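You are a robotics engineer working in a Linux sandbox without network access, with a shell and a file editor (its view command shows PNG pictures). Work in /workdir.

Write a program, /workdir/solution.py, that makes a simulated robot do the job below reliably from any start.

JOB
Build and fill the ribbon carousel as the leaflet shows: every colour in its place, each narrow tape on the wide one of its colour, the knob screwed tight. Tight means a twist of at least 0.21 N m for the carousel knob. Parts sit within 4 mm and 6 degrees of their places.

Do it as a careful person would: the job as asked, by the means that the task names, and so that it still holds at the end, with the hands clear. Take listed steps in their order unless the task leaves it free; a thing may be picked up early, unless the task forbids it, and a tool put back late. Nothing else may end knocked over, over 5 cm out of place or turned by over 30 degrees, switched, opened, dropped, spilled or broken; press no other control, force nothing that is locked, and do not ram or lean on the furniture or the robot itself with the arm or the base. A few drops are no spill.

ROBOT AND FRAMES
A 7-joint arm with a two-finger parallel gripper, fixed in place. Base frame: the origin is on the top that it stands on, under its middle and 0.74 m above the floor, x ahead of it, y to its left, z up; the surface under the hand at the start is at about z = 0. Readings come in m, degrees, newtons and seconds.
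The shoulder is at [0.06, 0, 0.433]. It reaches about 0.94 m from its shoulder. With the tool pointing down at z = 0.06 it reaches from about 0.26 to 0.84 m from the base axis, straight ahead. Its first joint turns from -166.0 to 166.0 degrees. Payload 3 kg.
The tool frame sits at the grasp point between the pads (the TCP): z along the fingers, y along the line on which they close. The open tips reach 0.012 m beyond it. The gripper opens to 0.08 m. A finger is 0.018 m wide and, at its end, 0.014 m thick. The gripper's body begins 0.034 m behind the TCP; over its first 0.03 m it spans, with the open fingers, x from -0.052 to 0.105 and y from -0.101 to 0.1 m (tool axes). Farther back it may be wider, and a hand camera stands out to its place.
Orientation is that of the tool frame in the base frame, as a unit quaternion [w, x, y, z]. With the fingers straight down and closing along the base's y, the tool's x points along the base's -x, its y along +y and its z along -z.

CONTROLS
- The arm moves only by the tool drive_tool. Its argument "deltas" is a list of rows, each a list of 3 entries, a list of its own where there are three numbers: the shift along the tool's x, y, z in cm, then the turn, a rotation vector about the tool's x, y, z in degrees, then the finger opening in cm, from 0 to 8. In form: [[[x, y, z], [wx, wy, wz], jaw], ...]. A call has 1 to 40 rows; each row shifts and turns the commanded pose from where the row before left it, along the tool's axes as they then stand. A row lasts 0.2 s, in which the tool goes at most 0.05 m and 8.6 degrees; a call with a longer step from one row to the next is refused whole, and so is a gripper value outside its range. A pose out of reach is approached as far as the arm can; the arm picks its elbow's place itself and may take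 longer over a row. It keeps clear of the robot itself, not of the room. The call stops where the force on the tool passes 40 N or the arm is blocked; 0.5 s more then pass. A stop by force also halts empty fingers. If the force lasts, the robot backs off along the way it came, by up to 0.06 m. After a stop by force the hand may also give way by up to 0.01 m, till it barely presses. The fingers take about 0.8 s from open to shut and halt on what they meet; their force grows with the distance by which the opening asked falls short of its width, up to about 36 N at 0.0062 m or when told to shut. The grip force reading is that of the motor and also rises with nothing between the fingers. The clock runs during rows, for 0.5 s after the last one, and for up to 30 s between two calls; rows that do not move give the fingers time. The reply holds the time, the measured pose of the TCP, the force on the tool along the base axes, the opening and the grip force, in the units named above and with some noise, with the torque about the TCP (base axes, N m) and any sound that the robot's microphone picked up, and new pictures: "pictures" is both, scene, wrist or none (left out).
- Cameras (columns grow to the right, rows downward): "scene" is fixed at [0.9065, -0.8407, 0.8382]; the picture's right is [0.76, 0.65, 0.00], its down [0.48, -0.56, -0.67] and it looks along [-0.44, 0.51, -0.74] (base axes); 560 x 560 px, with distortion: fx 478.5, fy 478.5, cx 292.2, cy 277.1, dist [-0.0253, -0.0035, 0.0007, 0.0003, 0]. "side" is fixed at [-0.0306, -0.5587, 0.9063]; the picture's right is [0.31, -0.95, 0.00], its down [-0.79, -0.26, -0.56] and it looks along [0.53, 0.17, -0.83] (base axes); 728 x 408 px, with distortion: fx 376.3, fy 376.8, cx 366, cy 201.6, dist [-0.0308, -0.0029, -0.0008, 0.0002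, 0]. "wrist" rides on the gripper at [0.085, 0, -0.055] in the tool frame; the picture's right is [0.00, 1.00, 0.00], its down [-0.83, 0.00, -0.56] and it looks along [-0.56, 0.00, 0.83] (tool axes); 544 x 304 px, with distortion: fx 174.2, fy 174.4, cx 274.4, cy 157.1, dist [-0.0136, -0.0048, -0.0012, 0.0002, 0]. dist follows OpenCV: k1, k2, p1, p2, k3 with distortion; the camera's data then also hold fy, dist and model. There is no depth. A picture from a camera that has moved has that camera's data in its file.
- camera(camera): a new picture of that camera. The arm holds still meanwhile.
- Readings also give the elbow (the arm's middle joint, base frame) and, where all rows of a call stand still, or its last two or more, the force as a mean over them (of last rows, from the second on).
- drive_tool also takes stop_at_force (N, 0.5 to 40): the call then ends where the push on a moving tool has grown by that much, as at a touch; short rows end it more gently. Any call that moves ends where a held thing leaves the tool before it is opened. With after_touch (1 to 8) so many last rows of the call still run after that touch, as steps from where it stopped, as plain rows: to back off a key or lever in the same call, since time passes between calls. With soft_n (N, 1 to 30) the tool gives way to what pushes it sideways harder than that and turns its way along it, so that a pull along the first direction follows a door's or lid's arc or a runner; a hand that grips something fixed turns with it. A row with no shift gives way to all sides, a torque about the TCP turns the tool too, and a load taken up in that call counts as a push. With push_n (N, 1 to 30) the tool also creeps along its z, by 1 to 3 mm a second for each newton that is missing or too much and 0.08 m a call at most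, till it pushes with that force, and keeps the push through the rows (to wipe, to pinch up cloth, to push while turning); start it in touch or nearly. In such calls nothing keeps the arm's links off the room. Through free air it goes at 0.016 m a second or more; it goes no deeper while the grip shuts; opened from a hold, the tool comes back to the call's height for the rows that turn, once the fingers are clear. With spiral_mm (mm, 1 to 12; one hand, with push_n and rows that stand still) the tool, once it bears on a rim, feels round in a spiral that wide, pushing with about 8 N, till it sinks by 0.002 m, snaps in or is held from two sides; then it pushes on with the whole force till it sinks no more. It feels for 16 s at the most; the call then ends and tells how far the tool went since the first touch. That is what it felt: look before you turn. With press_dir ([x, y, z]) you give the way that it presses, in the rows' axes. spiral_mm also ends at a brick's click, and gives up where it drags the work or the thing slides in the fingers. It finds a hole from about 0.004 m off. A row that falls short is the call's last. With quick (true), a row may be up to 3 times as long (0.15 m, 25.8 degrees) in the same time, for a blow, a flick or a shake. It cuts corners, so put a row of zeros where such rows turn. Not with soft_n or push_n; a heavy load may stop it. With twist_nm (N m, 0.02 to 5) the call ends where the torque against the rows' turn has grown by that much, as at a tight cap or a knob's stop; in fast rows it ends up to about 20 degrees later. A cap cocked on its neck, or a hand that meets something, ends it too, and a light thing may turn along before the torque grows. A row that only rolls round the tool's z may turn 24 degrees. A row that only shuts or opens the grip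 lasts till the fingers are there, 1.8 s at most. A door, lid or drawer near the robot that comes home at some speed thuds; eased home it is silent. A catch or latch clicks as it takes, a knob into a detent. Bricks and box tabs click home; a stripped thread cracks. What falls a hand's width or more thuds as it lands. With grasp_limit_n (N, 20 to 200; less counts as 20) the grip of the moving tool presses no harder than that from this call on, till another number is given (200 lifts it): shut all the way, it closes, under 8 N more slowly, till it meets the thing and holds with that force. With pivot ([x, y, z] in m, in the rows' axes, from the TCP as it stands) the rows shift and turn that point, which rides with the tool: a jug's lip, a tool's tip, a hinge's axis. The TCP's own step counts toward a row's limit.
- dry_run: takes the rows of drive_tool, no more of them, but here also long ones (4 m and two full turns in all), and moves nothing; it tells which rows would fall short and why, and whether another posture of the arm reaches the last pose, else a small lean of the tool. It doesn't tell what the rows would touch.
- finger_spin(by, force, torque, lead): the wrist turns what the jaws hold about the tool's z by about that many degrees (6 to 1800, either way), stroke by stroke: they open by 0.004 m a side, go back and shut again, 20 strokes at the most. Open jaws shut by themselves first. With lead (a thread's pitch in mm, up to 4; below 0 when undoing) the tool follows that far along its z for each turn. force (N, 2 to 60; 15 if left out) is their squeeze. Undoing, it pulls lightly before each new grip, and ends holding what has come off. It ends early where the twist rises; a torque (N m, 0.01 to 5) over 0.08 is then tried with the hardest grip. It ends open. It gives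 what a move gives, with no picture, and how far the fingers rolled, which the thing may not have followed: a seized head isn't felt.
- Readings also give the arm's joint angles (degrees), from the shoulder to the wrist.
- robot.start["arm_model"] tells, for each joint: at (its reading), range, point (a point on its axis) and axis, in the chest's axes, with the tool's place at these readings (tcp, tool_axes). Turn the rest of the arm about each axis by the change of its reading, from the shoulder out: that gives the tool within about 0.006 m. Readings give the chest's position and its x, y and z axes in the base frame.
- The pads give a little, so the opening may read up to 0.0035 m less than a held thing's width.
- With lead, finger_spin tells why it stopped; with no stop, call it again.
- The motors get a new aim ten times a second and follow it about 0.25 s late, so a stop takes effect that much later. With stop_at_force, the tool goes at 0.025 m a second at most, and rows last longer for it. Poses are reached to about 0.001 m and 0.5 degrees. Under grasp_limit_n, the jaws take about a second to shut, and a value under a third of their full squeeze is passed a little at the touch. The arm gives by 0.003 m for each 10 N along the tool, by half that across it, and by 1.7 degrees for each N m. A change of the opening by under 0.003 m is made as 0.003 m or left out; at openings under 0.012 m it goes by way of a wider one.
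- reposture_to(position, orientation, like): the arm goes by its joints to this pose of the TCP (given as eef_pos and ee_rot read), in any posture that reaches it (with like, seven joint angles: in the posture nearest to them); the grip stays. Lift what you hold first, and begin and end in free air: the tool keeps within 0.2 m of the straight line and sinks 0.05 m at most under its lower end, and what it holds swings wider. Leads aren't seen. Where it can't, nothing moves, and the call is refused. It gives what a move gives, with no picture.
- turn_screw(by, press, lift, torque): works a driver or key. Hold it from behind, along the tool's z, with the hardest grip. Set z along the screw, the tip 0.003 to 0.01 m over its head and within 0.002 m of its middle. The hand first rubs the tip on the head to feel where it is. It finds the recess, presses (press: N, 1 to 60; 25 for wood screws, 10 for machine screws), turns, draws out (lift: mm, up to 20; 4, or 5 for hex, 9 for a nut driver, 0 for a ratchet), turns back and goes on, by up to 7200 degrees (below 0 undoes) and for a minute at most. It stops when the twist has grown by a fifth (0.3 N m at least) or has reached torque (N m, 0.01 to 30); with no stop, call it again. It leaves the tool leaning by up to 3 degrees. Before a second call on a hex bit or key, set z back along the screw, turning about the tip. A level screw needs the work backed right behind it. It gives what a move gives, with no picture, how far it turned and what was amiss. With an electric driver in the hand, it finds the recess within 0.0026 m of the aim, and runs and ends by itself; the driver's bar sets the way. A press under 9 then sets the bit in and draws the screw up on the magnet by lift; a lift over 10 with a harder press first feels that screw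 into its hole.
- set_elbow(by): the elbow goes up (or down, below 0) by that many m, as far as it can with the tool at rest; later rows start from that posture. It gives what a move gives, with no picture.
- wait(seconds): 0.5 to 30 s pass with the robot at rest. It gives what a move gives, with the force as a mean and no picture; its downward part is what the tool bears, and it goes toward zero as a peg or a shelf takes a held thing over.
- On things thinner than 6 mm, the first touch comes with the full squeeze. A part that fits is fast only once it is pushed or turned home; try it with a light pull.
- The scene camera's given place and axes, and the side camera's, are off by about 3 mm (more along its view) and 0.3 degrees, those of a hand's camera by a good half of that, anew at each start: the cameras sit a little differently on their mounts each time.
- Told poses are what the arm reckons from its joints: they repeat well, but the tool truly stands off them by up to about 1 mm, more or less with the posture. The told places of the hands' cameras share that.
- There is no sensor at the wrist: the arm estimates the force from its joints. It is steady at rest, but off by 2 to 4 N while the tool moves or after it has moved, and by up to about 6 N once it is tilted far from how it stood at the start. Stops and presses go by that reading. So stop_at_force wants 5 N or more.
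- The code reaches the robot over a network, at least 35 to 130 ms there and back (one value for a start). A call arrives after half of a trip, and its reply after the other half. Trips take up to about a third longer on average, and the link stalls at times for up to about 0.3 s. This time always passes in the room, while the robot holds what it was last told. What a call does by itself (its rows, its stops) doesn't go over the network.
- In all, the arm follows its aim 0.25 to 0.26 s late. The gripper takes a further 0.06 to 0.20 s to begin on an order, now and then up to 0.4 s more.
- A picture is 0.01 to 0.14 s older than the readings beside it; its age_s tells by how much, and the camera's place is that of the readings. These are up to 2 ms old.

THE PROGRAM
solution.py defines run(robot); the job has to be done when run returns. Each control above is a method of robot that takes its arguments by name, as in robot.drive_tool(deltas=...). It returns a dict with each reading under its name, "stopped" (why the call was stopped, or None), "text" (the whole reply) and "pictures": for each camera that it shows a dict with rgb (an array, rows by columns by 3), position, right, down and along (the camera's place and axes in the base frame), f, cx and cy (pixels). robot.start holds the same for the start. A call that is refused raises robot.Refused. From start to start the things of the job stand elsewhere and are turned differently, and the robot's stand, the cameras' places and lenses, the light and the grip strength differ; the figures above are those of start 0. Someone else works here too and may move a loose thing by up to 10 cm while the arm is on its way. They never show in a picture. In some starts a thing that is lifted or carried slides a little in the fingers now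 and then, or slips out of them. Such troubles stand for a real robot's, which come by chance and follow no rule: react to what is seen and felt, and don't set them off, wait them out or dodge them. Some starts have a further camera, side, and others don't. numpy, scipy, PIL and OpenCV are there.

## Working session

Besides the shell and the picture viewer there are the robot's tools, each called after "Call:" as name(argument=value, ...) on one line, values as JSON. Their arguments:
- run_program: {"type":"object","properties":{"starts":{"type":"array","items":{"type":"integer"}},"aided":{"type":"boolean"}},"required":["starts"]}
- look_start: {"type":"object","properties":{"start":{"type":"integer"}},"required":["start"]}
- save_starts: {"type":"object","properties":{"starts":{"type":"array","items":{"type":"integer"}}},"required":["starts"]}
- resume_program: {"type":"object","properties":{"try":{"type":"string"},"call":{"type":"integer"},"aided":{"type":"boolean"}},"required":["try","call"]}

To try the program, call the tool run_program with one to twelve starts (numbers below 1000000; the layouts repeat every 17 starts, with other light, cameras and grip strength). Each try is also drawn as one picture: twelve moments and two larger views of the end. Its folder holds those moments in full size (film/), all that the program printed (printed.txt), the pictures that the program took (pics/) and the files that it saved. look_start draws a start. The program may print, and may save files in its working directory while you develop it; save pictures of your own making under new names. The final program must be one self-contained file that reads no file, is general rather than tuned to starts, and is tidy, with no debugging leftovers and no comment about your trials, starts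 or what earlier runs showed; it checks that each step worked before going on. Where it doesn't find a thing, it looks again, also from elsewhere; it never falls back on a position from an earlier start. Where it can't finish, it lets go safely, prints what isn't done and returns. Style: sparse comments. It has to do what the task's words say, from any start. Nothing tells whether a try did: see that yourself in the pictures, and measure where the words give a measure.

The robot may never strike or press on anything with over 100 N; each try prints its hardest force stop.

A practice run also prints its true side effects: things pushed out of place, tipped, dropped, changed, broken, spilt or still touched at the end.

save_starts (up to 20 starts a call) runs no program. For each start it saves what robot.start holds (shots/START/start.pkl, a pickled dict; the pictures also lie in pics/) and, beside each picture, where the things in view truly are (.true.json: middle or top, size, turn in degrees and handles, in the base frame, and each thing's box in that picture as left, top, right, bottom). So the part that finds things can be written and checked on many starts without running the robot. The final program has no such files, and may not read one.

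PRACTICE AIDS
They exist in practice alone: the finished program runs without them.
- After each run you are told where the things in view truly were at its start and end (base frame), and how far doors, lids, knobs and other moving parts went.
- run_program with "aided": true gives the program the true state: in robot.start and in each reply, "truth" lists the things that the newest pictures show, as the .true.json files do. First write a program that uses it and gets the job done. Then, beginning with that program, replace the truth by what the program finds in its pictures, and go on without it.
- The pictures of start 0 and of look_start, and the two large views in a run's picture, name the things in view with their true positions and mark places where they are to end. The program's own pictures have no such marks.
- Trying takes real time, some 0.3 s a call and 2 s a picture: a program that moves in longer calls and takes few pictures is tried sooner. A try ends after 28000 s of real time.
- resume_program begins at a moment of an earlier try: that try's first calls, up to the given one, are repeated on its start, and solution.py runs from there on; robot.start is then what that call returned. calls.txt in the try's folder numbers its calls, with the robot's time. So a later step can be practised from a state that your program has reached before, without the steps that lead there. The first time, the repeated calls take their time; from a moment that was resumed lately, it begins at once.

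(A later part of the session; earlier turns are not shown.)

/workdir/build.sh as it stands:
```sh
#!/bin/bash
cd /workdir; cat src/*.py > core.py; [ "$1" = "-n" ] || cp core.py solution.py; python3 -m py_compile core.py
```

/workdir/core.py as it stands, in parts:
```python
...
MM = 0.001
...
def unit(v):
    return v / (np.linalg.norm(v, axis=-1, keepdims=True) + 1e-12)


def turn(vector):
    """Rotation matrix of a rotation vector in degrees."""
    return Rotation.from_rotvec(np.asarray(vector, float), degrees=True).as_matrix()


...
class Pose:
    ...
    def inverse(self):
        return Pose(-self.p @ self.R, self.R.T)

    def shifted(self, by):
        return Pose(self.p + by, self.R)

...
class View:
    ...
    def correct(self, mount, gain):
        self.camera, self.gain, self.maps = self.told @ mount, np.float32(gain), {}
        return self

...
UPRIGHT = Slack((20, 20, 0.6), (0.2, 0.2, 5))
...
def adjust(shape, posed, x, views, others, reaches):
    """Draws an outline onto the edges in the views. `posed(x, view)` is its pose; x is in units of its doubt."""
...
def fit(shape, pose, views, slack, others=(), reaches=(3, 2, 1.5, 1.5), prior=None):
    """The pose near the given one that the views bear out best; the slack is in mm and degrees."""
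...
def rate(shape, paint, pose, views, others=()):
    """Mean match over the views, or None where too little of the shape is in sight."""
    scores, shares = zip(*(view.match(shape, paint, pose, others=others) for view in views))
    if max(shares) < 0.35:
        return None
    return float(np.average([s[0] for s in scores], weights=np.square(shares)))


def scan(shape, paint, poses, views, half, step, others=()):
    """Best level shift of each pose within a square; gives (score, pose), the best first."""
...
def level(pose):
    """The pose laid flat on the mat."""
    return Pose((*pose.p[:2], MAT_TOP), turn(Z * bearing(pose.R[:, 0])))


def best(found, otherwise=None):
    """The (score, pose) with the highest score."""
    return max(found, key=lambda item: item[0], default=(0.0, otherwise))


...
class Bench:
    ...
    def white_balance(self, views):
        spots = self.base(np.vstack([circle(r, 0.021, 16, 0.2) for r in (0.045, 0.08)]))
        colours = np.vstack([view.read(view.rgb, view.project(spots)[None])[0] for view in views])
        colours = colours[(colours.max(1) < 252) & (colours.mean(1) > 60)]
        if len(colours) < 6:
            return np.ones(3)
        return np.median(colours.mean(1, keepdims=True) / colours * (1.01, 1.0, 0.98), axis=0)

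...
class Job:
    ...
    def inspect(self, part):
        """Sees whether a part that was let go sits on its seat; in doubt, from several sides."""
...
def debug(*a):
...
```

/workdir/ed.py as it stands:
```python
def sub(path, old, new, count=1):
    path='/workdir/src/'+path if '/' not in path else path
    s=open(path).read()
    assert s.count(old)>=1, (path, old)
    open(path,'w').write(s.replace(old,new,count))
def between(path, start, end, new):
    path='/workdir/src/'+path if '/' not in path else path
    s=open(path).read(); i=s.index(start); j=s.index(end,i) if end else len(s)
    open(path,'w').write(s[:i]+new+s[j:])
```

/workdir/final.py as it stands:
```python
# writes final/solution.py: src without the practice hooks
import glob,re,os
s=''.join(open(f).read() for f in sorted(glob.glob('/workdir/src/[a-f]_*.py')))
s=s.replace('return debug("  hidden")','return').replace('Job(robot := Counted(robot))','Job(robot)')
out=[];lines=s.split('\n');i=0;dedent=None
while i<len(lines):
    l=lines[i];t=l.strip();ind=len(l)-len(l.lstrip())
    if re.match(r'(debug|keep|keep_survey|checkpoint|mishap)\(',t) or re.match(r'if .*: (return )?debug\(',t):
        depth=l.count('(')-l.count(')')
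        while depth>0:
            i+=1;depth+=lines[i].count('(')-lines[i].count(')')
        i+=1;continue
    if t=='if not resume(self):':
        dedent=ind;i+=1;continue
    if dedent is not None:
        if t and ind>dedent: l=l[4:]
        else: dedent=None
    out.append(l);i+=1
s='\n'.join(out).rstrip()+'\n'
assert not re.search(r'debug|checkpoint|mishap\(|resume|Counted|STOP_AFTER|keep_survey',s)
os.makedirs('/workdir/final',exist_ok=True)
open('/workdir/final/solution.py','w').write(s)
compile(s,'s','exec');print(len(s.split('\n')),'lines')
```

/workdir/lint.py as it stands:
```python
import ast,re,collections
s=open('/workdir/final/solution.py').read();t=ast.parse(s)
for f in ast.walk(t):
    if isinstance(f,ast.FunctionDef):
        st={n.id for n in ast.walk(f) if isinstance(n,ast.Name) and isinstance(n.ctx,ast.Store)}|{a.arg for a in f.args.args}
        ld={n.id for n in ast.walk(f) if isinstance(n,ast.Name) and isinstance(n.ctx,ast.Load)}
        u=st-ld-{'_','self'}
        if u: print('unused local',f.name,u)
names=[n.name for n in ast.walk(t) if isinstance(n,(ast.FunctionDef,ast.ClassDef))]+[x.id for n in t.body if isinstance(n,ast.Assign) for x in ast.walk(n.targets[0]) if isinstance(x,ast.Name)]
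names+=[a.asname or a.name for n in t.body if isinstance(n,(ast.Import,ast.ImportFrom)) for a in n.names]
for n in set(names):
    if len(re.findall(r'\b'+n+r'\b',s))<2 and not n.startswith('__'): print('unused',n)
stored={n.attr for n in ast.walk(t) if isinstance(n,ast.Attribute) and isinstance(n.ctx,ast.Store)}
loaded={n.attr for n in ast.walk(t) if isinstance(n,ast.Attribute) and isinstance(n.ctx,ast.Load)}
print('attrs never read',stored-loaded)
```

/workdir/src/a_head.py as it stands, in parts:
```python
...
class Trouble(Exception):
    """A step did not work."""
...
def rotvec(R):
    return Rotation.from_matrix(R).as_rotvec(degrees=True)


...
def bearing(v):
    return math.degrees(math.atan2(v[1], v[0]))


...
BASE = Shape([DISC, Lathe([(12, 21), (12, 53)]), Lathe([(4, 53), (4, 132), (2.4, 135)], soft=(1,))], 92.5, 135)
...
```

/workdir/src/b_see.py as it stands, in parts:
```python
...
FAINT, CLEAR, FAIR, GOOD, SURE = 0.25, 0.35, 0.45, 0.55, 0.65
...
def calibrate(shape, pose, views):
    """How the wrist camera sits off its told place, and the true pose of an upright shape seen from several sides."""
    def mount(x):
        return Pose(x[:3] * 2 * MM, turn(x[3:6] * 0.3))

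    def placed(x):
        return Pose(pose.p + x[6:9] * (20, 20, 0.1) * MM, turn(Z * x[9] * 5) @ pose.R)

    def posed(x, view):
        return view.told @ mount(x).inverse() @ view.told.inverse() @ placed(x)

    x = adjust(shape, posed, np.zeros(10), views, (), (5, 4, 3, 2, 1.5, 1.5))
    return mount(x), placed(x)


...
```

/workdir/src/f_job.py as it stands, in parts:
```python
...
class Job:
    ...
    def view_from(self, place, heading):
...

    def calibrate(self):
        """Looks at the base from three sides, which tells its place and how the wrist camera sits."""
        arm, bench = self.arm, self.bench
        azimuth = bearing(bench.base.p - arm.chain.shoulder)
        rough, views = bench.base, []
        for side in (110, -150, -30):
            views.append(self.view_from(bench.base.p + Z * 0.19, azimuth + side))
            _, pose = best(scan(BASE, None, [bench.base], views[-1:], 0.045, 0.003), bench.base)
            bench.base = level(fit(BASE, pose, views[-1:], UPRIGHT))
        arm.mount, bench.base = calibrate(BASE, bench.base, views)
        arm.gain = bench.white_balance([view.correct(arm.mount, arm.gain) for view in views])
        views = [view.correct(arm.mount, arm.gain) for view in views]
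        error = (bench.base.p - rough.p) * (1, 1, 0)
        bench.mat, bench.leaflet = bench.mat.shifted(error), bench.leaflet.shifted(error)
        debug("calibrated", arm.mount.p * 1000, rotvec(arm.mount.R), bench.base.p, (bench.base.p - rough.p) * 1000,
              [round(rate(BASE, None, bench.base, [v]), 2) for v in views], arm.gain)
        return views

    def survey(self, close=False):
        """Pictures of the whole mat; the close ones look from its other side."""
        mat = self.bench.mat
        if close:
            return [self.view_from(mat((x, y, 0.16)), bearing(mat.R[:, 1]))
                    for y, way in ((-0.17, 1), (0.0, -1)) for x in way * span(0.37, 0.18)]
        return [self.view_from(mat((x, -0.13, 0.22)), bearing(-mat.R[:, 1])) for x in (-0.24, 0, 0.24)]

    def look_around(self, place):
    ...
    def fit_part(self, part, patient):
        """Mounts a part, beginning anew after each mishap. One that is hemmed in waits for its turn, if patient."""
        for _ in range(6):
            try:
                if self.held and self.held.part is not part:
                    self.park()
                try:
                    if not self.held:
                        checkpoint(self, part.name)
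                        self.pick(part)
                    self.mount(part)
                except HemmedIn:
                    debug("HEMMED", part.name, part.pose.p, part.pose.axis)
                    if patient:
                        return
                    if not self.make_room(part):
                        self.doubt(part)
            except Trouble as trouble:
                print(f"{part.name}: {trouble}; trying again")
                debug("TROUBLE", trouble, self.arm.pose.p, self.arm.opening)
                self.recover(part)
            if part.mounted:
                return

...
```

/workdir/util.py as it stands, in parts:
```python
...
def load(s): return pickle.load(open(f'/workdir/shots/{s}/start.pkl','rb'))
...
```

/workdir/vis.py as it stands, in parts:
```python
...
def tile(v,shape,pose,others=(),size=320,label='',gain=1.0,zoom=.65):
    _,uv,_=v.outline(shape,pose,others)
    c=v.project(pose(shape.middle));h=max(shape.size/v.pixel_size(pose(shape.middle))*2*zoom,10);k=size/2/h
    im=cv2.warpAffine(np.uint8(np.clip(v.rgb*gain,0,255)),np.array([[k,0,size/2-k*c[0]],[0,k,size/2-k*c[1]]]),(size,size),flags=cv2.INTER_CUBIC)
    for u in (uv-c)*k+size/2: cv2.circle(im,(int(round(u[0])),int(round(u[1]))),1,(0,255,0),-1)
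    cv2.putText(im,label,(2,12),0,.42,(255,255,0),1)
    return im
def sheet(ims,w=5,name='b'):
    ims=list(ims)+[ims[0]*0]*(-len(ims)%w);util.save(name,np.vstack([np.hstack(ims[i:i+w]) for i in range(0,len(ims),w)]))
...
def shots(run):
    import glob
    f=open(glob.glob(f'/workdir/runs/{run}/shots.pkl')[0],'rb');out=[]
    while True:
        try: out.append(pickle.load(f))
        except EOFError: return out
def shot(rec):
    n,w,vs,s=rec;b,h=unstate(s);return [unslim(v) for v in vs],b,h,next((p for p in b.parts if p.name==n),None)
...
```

```bash
cd /workdir; cat > solution.py <<'E'
import numpy as np
from scipy.spatial.transform import Rotation as Ro
def run(robot):
    R0=Ro.from_quat(np.roll(robot.start['ee_rot'],-1))
    def show(r,tag):
        a=(R0.inv()*Ro.from_quat(np.roll(r['ee_rot'],-1))).as_rotvec(degrees=True)[2]
        print(tag, round(a,2), r['ft_torque'][2], r['finger_force'], end=' | ')
    show(robot.start,'start')
    z=[[0,0,0],[0,0,0],0]
    r=robot.drive_tool(deltas=[z],grasp_limit_n=200); show(r,'grip')
    for i in range(16):
        r=robot.drive_tool(deltas=[[[0,0,0],[0,0,-.6],0],z,z]); show(r,'')
    for i in range(14):
        r=robot.drive_tool(deltas=[[[0,0,0],[0,0,-1.5],0]]*2+[z,z]); show(r,'')
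    r=robot.drive_tool(deltas=[[[0,0,0],[0,0,0],4.5]]); show(r,'open')
E
python3 - <<'E'
from vis import *
r=shots('040_start81'); vs,b,_,_=shot(r[0])
import inspect,vis
print(inspect.getsource(vis)[:2600])
E
```

```text
from core import *
import pickle, util
def L(n,run): return pickle.load(open(f'/workdir/runs/{run}/shot_{n}.pkl','rb'))
def V(n,run,op=.08):
    p=L(n,run); return View(p,Hand(Pose(p['tcp'],p['R']),op))
def tile(v,shape,pose,others=(),size=320,label='',gain=1.0,zoom=.65):
    _,uv,_=v.outline(shape,pose,others)
    c=v.project(pose(shape.middle));h=max(shape.size/v.pixel_size(pose(shape.middle))*2*zoom,10);k=size/2/h
    im=cv2.warpAffine(np.uint8(np.clip(v.rgb*gain,0,255)),np.array([[k,0,size/2-k*c[0]],[0,k,size/2-k*c[1]]]),(size,size),flags=cv2.INTER_CUBIC)
    for u in (uv-c)*k+size/2: cv2.circle(im,(int(round(u[0])),int(round(u[1]))),1,(0,255,0),-1)
    cv2.putText(im,label,(2,12),0,.42,(255,255,0),1)
    return im
def sheet(ims,w=5,name='b'):
    ims=list(ims)+[ims[0]*0]*(-len(ims)%w);util.save(name,np.vstack([np.hstack(ims[i:i+w]) for i in range(0,len(ims),w)]))
def draw(v,things,col=(0,255,0),k=1):
    im=cv2.resize(np.uint8(np.clip(v.rgb*v.gain,0,255)),None,fx=k,fy=k,interpolation=cv2.INTER_CUBIC)
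    for sh,po in things:
        for u in v.outline(sh,po,(),4)[1]: cv2.circle(im,(int(round((u[0]+.5)*k-.5)),int(round((u[1]+.5)*k-.5))),0,col,-1)
    return im
def unslim(d):
    R=d['told'][1]
    v=View(dict(rgb=d['rgb'],right=R[:,0],down=R[:,1],along=R[:,2],position=d['told'][0],f=d['f'][0],fy=d['f'][1],cx=d['centre'][0],cy=d['centre'][1],dist=d['dist']),d['hand'] and Hand(Pose(*d['hand'][:2]),d['hand'][2]))
    v.camera=Pose(*d['camera']);v.gain=d['gain'];return v
def unstate(s):
    b=Bench();P=lambda t:t and Pose(*t)
    b.base,b.mat,b.leaflet,b.rack=(P(s[k]) for k in ('base','mat','leaflet','rack'))
    for p,(po,m,r) in zip(b.parts,s['parts']): p.pose,p.mounted,p.racked=P(po),m,r
    return b,s['held'] and Held(b.parts[s['held'][0]],P(s['held'][1]))
def shots(run):
    import glob
    f=open(glob.glob(f'/workdir/runs/{run}/shots.pkl')[0],'rb');out=[]
    while True:
        try: out.append(pickle.load(f))
        except EOFError: return out
def shot(rec):
    n,w,vs,s=rec;b,h=unstate(s);return [unslim(v) for v in vs],b,h,next((p for p in b.parts if p.name==n),None)
def show(recs,w=3,k=1,name='b'):
    ims=[]
    for rec in recs:
        vs,b,h,p=shot(rec)
        for v in vs:
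            th=b.things(h and h.part)+([(h.part.shape,v.hand.pose@h.pose)] if h else [])
            im=draw(v,th,k=k);cv2.putText(im,rec[0]+' '+rec[1],(3,14),0,.5,(255,255,0),1);ims.append(im)
    sheet(ims,w,name)
```

Call:
resume_program(try="040_start77", call=353)

```text
start 77: the program ran to its end; ended at 775 s after 32 calls; force stops 0; side effects: none; picture: runs/041_start77/film.png
truly, at the start (base frame, m): spool dowel middle [0.545, -0.06, 0.038], turned 45.0 degrees; ribbon spool middle [0.609, -0.076, 0.022], turned -76.0 degrees; spool dowel middle [0.577, -0.029, 0.038], turned 45.0 degrees; ribbon spool middle [0.614, 0.178, 0.022], turned 45.0 degrees; spool dowel middle [0.608, 0.003, 0.038], turned 45.0 degrees; ribbon spool middle [0.55, 0.242, 0.022], turned 45.0 degrees; spool dowel middle [0.64, 0.035, 0.038], turned 45.0 degrees; ribbon spool middle [0.496, -0.075, 0.022], turned 46.0 degrees; carousel deck middle [0.264, -0.094, 0.035], turned 45.0 degrees; wide washi tape roll middle [0.687, 0.359, 0.022], turned 86.0 degrees; narrow washi tape roll middle [0.39, -0.252, 0.017], turned -154.0 degrees; wide washi tape roll middle [0.392, -0.004, 0.022], turned 168.0 degrees; narrow washi tape roll middle [0.744, 0.075, 0.017], turned -117.0 degrees; wide washi tape roll middle [0.575, 0.367, 0.018], turned 12.0 degrees; narrow washi tape roll middle [0.791, 0.34, 0.014], turned -148.0 degrees; wide washi tape roll middle [0.828, 0.261, 0.022], turned 80.0 degrees
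truly, at the end (base frame, m): spool dowel middle [0.527, 0.141, 0.044], turned 62.0 degrees; ribbon spool middle [0.527, 0.142, 0.044], turned -110.0 degrees; spool dowel middle [0.439, 0.141, 0.044], turned -55.0 degrees; ribbon spool middle [0.439, 0.14, 0.044], turned -21.0 degrees; spool dowel middle [0.439, 0.053, 0.044], turned 59.0 degrees; ribbon spool middle [0.438, 0.052, 0.044], turned -1.0 degrees; spool dowel middle [0.527, 0.053, 0.044], turned 160.0 degrees; ribbon spool middle [0.527, 0.052, 0.044], turned 90.0 degrees; carousel deck middle [0.483, 0.097, 0.089], turned 135.0 degrees; wide washi tape roll middle [0.483, 0.151, 0.082], turned 21.0 degrees; narrow washi tape roll middle [0.483, 0.152, 0.102], turned 180.0 degrees; wide washi tape roll middle [0.429, 0.097, 0.082], turned 133.0 degrees; narrow washi tape roll middle [0.429, 0.098, 0.102], turned 168.0 degrees; wide washi tape roll middle [0.483, 0.044, 0.082], turned -5.0 degrees; narrow washi tape roll middle [0.484, 0.044, 0.102], turned -47.0 degrees; wide washi tape roll middle [0.538, 0.097, 0.082], turned -165.0 degrees
start 0.0 -0.01 0.0 | grip 0.11 -0.08 29.7 |  -0.22 -0.14 29.8 |  -0.59 -0.34 29.8 |  -1.39 -0.19 29.1 |  -1.87 -0.34 29.4 |  -2.68 -0.33 29.5 |  -2.92 -0.42 29.9 |  -3.85 -0.21 30.0 |  -4.09 -0.2 29.9 |  -5.02 -0.12 29.5 |  -5.49 -0.18 30.1 |  -6.18 -0.27 28.8 |  -6.75 -0.31 29.0 |  -7.67 -0.25 29.5 |  -7.92 -0.25 29.5 |  -8.84 -0.09 29.6 |  -9.29 -0.05 29.9 |  -12.18 0.03 29.3 |  -15.4 -0.1 29.2 |  -18.5 0.0 29.3 |  -21.26 -0.09 29.4 |  -24.69 0.02 29.5 |  -27.21 -0.02 29.6 |  -30.43 -0.01 29.2 |  -33.3 0.2 29.5 |  -36.29 -0.21 29.3 |  -39.41 -0.06 29.5 |  -42.55 -0.06 29.8 |  -45.22 0.03 29.8 |  -48.39 -0.01 29.6 |  -51.33 -0.2 28.9 | open -51.33 -0.17 0.1 |
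```

```bash
cd /workdir; ./build.sh; python3 - <<'E'
from vis import *
r=shots('040_start81'); vs,b,_,_=shot(r[0])
sheet([tile(v,BASE,b.base,size=400,zoom=.5) for v in vs[:3]],3)
E
head -8 runs/040_start81/log.txt | cut -c1-200
```

```text
route 1 [[0.5, -0.266, 0.199]] [-31.0, 18.0, -0.0, 134.0, -0.0, 28.0, 70.0]
route 1 [[0.508, -0.278, 0.199]] [-32.0, 19.0, -0.0, 132.0, -0.0, 29.0, -31.0]
route 1 [[0.514, -0.274, 0.199]] [-31.0, 20.0, -0.0, 131.0, -0.0, 29.0, -150.0]
calibrated [-0.71, -0.96, -1.77] [0.03, 0.16, 0.11] [0.5093, -0.2703, 0.009] [8.9, -4.3, -0.0] [0.29, 0.16, 0.69] [0.92, 0.98, 1.11]
route 1 [[0.273, -0.402, 0.229]] [-62.0, 6.0, -0.0, 146.0, -0.0, 28.0, -152.0]
route 1 [[0.513, -0.401, 0.229]] [-42.0, 26.0, -0.0, 115.0, -0.0, 39.0, -132.0]
route 1 [[0.753, -0.4, 0.229]] [-30.0, 66.0, 0.0, 43.0, 0.0, 71.0, -120.0]
stock deck [0.49, 0.09, 0.02] 0.49
```

View /workdir/view/b.png

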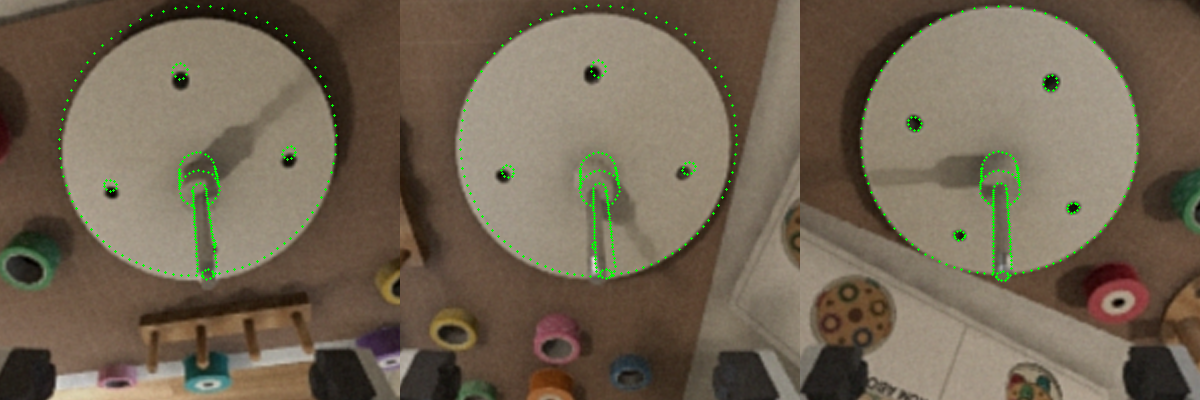

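```bash
cd /workdir; cat > t46.py <<'E'
import glob,sys,pickle
from vis import *
import core
core.debug=lambda *a:None
def first(d):
    return shot(pickle.load(open(d+'/shots.pkl','rb')))
def cal(pose,views,reaches):
    def mount(x): return Pose(x[:3]*2*MM,turn(x[3:6]*0.3))
    def placed(x): return Pose(pose.p+x[6:9]*(20,20,0.1)*MM,turn(Z*x[9]*5)@pose.R)
    def posed(x,view): return view.told@mount(x).inverse()@view.told.inverse()@placed(x)
    x=adjust(BASE,posed,np.zeros(10),views,(),reaches); return mount(x),placed(x)
ds=sorted(glob.glob('runs/03[157]_*')+glob.glob('runs/040_*'))[int(sys.argv[1])::2]
rng=np.random.default_rng(1)
for d in ds:
    try: vs,b,_,_=first(d)
    except Exception as e: continue
    vs=vs[:3]; told=[v.told for v in vs]; out=[]
    for extra in (0,3,5):
        off=Pose(unit(rng.normal(size=3))*extra*MM)
        for v,t in zip(vs,told): v.told=t@off; v.correct(Pose(),np.ones(3))
        base=b.base.shifted(np.r_[rng.normal(size=2)*.008,0]); ps=[]
        for v in vs:
            _,pose=best(scan(BASE,None,[base],[v],0.045,0.003),base); base=level(fit(BASE,pose,[v],UPRIGHT)); ps.append(base.p)
        res=[]
        for start,reaches in ((base,(5,4,3,2,1.5,1.5)),(Pose(np.mean(ps,0),base.R),(9,7,5,4,3,2,1.5,1.5))):
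            for v in vs: v.correct(Pose(),np.ones(3))
            m,p=cal(start,vs,reaches)
            res.append(round(min(rate(BASE,None,p,[v.correct(m,np.ones(3))]) for v in vs),2))
        out.append(res)
    print(d[5:],out,flush=True)
E
(timeout 550 python3 t46.py 0 > /tmp/a0.txt & timeout 550 python3 t46.py 1 > /tmp/a1.txt; wait); cat /tmp/a0.txt /tmp/a1.txt | sort
```

```text
031_start44 [[0.66, 0.66], [0.66, 0.66], [0.66, 0.66]]
031_start45 [[0.68, 0.68], [0.68, 0.68], [0.68, 0.68]]
031_start46 [[0.6, 0.6], [0.6, 0.6], [0.18, 0.6]]
031_start47 [[0.65, 0.65], [0.65, 0.65], [0.15, 0.65]]
031_start48 [[0.59, 0.59], [0.59, 0.59], [0.12, 0.59]]
031_start49 [[0.65, 0.65], [0.65, 0.65], [0.16, 0.65]]
031_start50 [[0.66, 0.66], [0.66, 0.66], [0.66, 0.66]]
035_start52 [[0.63, 0.63], [0.63, 0.63], [0.63, 0.63]]
035_start53 [[0.66, 0.66], [0.66, 0.66], [0.65, 0.65]]
035_start54 [[0.66, 0.66], [0.66, 0.67], [0.17, 0.66]]
035_start56 [[0.6, 0.6], [0.6, 0.6], [0.6, 0.6]]
035_start57 [[0.66, 0.66], [0.66, 0.66], [0.66, 0.66]]
035_start59 [[0.64, 0.64], [0.64, 0.64], [0.18, 0.64]]
035_start60 [[0.67, 0.67], [0.67, 0.67], [0.67, 0.67]]
035_start61 [[0.69, 0.69], [0.69, 0.69], [0.69, 0.69]]
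035_start62 [[0.67, 0.67], [0.67, 0.67], [0.67, 0.67]]
035_start63 [[0.66, 0.66], [0.66, 0.65], [0.66, 0.66]]
035_start65 [[0.72, 0.72], [0.72, 0.72], [0.72, 0.72]]
037_start64 [[0.67, 0.67], [0.67, 0.67], [0.67, 0.67]]
037_start66 [[0.67, 0.67], [0.67, 0.67], [0.67, 0.67]]
037_start67 [[0.64, 0.64], [0.64, 0.64], [0.16, 0.64]]
037_start68 [[0.63, 0.63], [0.63, 0.63], [0.63, 0.63]]
037_start69 [[0.63, 0.63], [0.63, 0.63], [0.19, 0.63]]
037_start70 [[0.65, 0.65], [0.66, 0.66], [0.65, 0.65]]
037_start71 [[0.61, 0.61], [0.61, 0.61], [0.19, 0.61]]
037_start72 [[0.65, 0.65], [0.66, 0.66], [0.65, 0.65]]
037_start73 [[0.69, 0.69], [0.69, 0.69], [0.69, 0.69]]
037_start74 [[0.69, 0.69], [0.69, 0.69], [0.69, 0.69]]
037_start75 [[0.6, 0.59], [0.59, 0.59], [0.18, 0.59]]
037_start76 [[0.69, 0.69], [0.16, 0.69], [0.16, 0.69]]
040_start77 [[0.64, 0.64], [0.63, 0.63], [0.63, 0.63]]
040_start78 [[0.68, 0.68], [0.68, 0.68], [0.68, 0.68]]
040_start79 [[0.63, 0.63], [0.63, 0.63], [0.16, 0.63]]
040_start80 [[0.67, 0.67], [0.16, 0.67], [0.1, 0.67]]
040_start81 [[0.16, 0.66], [0.16, 0.66], [0.17, 0.66]]
040_start82 [[0.64, 0.64], [0.64, 0.64], [0.16, 0.64]]
040_start83 [[0.62, 0.62], [0.61, 0.61], [0.15, 0.62]]
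040_start84 [[0.69, 0.69], [0.69, 0.69], [0.05, 0.69]]
040_start85 [[0.64, 0.64], [0.64, 0.64], [0.64, 0.64]]
040_start86 [[0.67, 0.67], [0.67, 0.67], [0.67, 0.67]]
040_start87 [[0.58, 0.58], [0.58, 0.59], [0.58, 0.58]]
040_start88 [[0.66, 0.66], [0.65, 0.65], [0.65, 0.65]]
```

```bash
cd /workdir; python3 - <<'E'
from ed import sub,between
sub('b_see.py','(5, 4, 3, 2, 1.5, 1.5))\n    return mount','(9, 7, 5, 4, 3, 2, 1.5, 1.5))\n    return mount')
between('f_job.py','    def calibrate(self):','    def survey(','''    def calibrate(self):
        """Looks at the base from three sides, which tells its place and how the wrist camera sits."""
        arm, bench = self.arm, self.bench
        rough = bench.base
        for within in (0.045, 0.11, 0.11):
            azimuth, views, places = bearing(bench.base.p - arm.chain.shoulder), [], []
            for side in (110, -150, -30):
                views.append(self.view_from(bench.base.p + Z * 0.19, azimuth + side))
                _, pose = best(scan(BASE, None, [bench.base], views[-1:], within, 0.003), bench.base)
                bench.base = level(fit(BASE, pose, views[-1:], UPRIGHT))
                places.append(bench.base.p)
            mount, bench.base = calibrate(BASE, Pose(np.mean(places, 0), bench.base.R), views)
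            if all((rate(BASE, None, bench.base, [view.correct(mount, arm.gain)]) or 0) > CLEAR for view in views):
                break
        else:
            raise Trouble("the views of the carousel's base do not agree")
        arm.mount, arm.gain = mount, bench.white_balance(views)
        views = [view.correct(arm.mount, arm.gain) for view in views]
        error = (bench.base.p - rough.p) * (1, 1, 0)
        if np.linalg.norm(error) < 0.04:
            bench.mat, bench.leaflet = bench.mat.shifted(error), bench.leaflet.shifted(error)
        debug("calibrated", arm.mount.p * 1000, rotvec(arm.mount.R), bench.base.p, (bench.base.p - rough.p) * 1000,
              [round(rate(BASE, None, bench.base, [v]), 2) for v in views], arm.gain)
        return views

''')
sub('f_job.py','''    except Trouble as trouble:
        print(f"Stopped: {trouble}.")''','''    except Exception as trouble:
        debug("STOPPED", __import__("traceback").format_exc())
        print(f"Stopped: {trouble}.")''')
E
./build.sh; python3 final.py; python3 lint.py; cp final/solution.py solution.py; grep -n "#" solution.py | grep -v -- "-----" | cut -c1-170; sed -n '/^    def build/,$p' solution.py; sed -n '/^    def move/,/^    def look/p' solution.py
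```

```text
1875 lines
unused local edges {'eye'}
attrs never read set()
247:# hue, its tolerance, least saturation
335:                # The mat has nearly the same hue, but less yellow in it.
343:                # Brown is redder and darker than what lies around it.
429:            # Only its lit top looks white; its dark mouth tells it from the white table.
1093:# Boxes of the hand for y >= 0, in mm of the tool frame; the finger's count from its pad.
1100:# Balls that fill the arm's links, in mm: along a joint's axis, along the next one's, radius.
1104:# What the arm keeps clear of: the carousel before its deck is on, and after.
1110:# What it costs to stand a part on the mat before it can be mounted, and to lay it elsewhere first.
1225:                # The pads must reach past a lying part's axis, else they squeeze it out.
1229:                    # Seen along the rack, the dowels hide each other.
1707:            # The knob was taken on its rod and may be on its thread, so it was not lifted.
1757:        # The thread only catches while the knob bears on it.
1776:        # The arm recoils from a twist stop, so the last stroke has none: there the limited grip slips instead.
    def build(self):
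        self.find_kit()
        views = self.calibrate() + self.survey()
        self.bench.find_mat(views)
        self.bench.find_leaflet(views)
        if not self.bench.take_stock(views, 0.4):
            views += self.survey(close=True)
            self.bench.take_stock(views, FAINT)
        for step in [list(parts) for _, parts in groupby(self.bench.parts, lambda part: part.shape)]:
            for patient in (True, False, False):
                for part in step:
                    if not part.mounted:
                        self.fit_part(part, patient)
            if not all(part.mounted for part in step):
                raise Trouble("a step of the leaflet could not be finished")

    def withdraw(self):
        """Sets down what is still held and lifts the hand clear."""
        arm = self.arm
        if self.held:
            try:
                self.park()
            except Trouble:
                arm.move(arm.aim.shifted(-Z * arm.aim.p[2]), stop_at_force=6)
                arm.grip(arm.opening + 0.01)
        arm.move(arm.aim.shifted(Z * 0.06))


def run(robot):
    job = Job(robot)
    try:
        job.build()
    except Exception as trouble:
        print(f"Stopped: {trouble}.")
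    job.withdraw()
    undone = [part.name for part in job.bench.parts if not part.mounted]
    print(f"Not done: {', '.join(undone)}." if undone else "The carousel is built and its knob is tight.")
    def move(self, *goals, pace=0.03, **options):
        """Straight lines through the goals; true if the last was reached."""
        rows, here = [], self.aim
        for goal in goals:
            shift, spin = goal.p - here.p, rotvec(here.R.T @ goal.R)
            count = 1 + int(max(np.linalg.norm(shift) / pace, np.linalg.norm(spin) / 8))
            rows += [(shift @ here.R @ turn(spin * i / count) / count, spin / count) for i in range(count)]
            start, here = here, goal
        reply = self.drive(rows, **options)
        if not reply["stopped"] and self.at(here, 8 * MM):
            self.aim = here.shifted((self.pose.p - here.p) * (0.25 if self.at(here, 2.5 * MM) else 1))
            return True
        way = unit(here.p - start.p)
        on_line = Pose(start.p + way * (way @ (self.pose.p - start.p)), here.R)
        self.aim = on_line if self.at(on_line, 2.5 * MM) else self.pose
        return False

    def swing_to(self, pose, joints):
        """Goes by the joints to a pose in a given posture; true if it got there."""
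        try:
            reply = self.call("reposture_to", position=pose.p.tolist(), like=joints.tolist(),
                              orientation=np.roll(Rotation.from_matrix(pose.R).as_quat(), 1).tolist())
        except Trouble:
            return False
        self.aim = pose if self.at(pose) else self.pose
        return self.at(pose) and not reply["stopped"]

    def press(self, force, rows=8, **options):
        self.drive([STILL] * rows, push_n=force, press_dir=(-Z @ self.aim.R).tolist(), **options)
        self.aim = self.pose

    def feel_in(self, force):
        """Presses down and feels round for the way in."""
        self.press(force, rows=2, spiral_mm=3)

    def grip(self, opening, **options):
        self.jaw = float(np.clip(opening, 0, 0.08))
        self.drive([STILL], **options)

    def spin(self, by, lead):
        """Turns what is between the fingers, stroke by stroke; true if it resisted."""
        reply = self.call("finger_spin", by=by, force=15, torque=0.2, lead=lead)
        self.aim, self.jaw = self.pose, self.opening if by > 0 else 0.0
        return bool(reply["stopped"])

    def wring(self, torque):
        """Grips, turns clockwise by one stroke and opens again; true if the twist rose by the torque."""
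        start, opening = self.aim, self.jaw
        self.grip(0, grasp_limit_n=25)
        reply = self.drive([(np.zeros(3), Z * 2.0)] * 12, **({"twist_nm": float(torque)} if torque else {}))
        self.aim = self.pose
        self.grip(opening, grasp_limit_n=200)
        self.move(start)
        return bool(reply["stopped"])

    def look(self):
```

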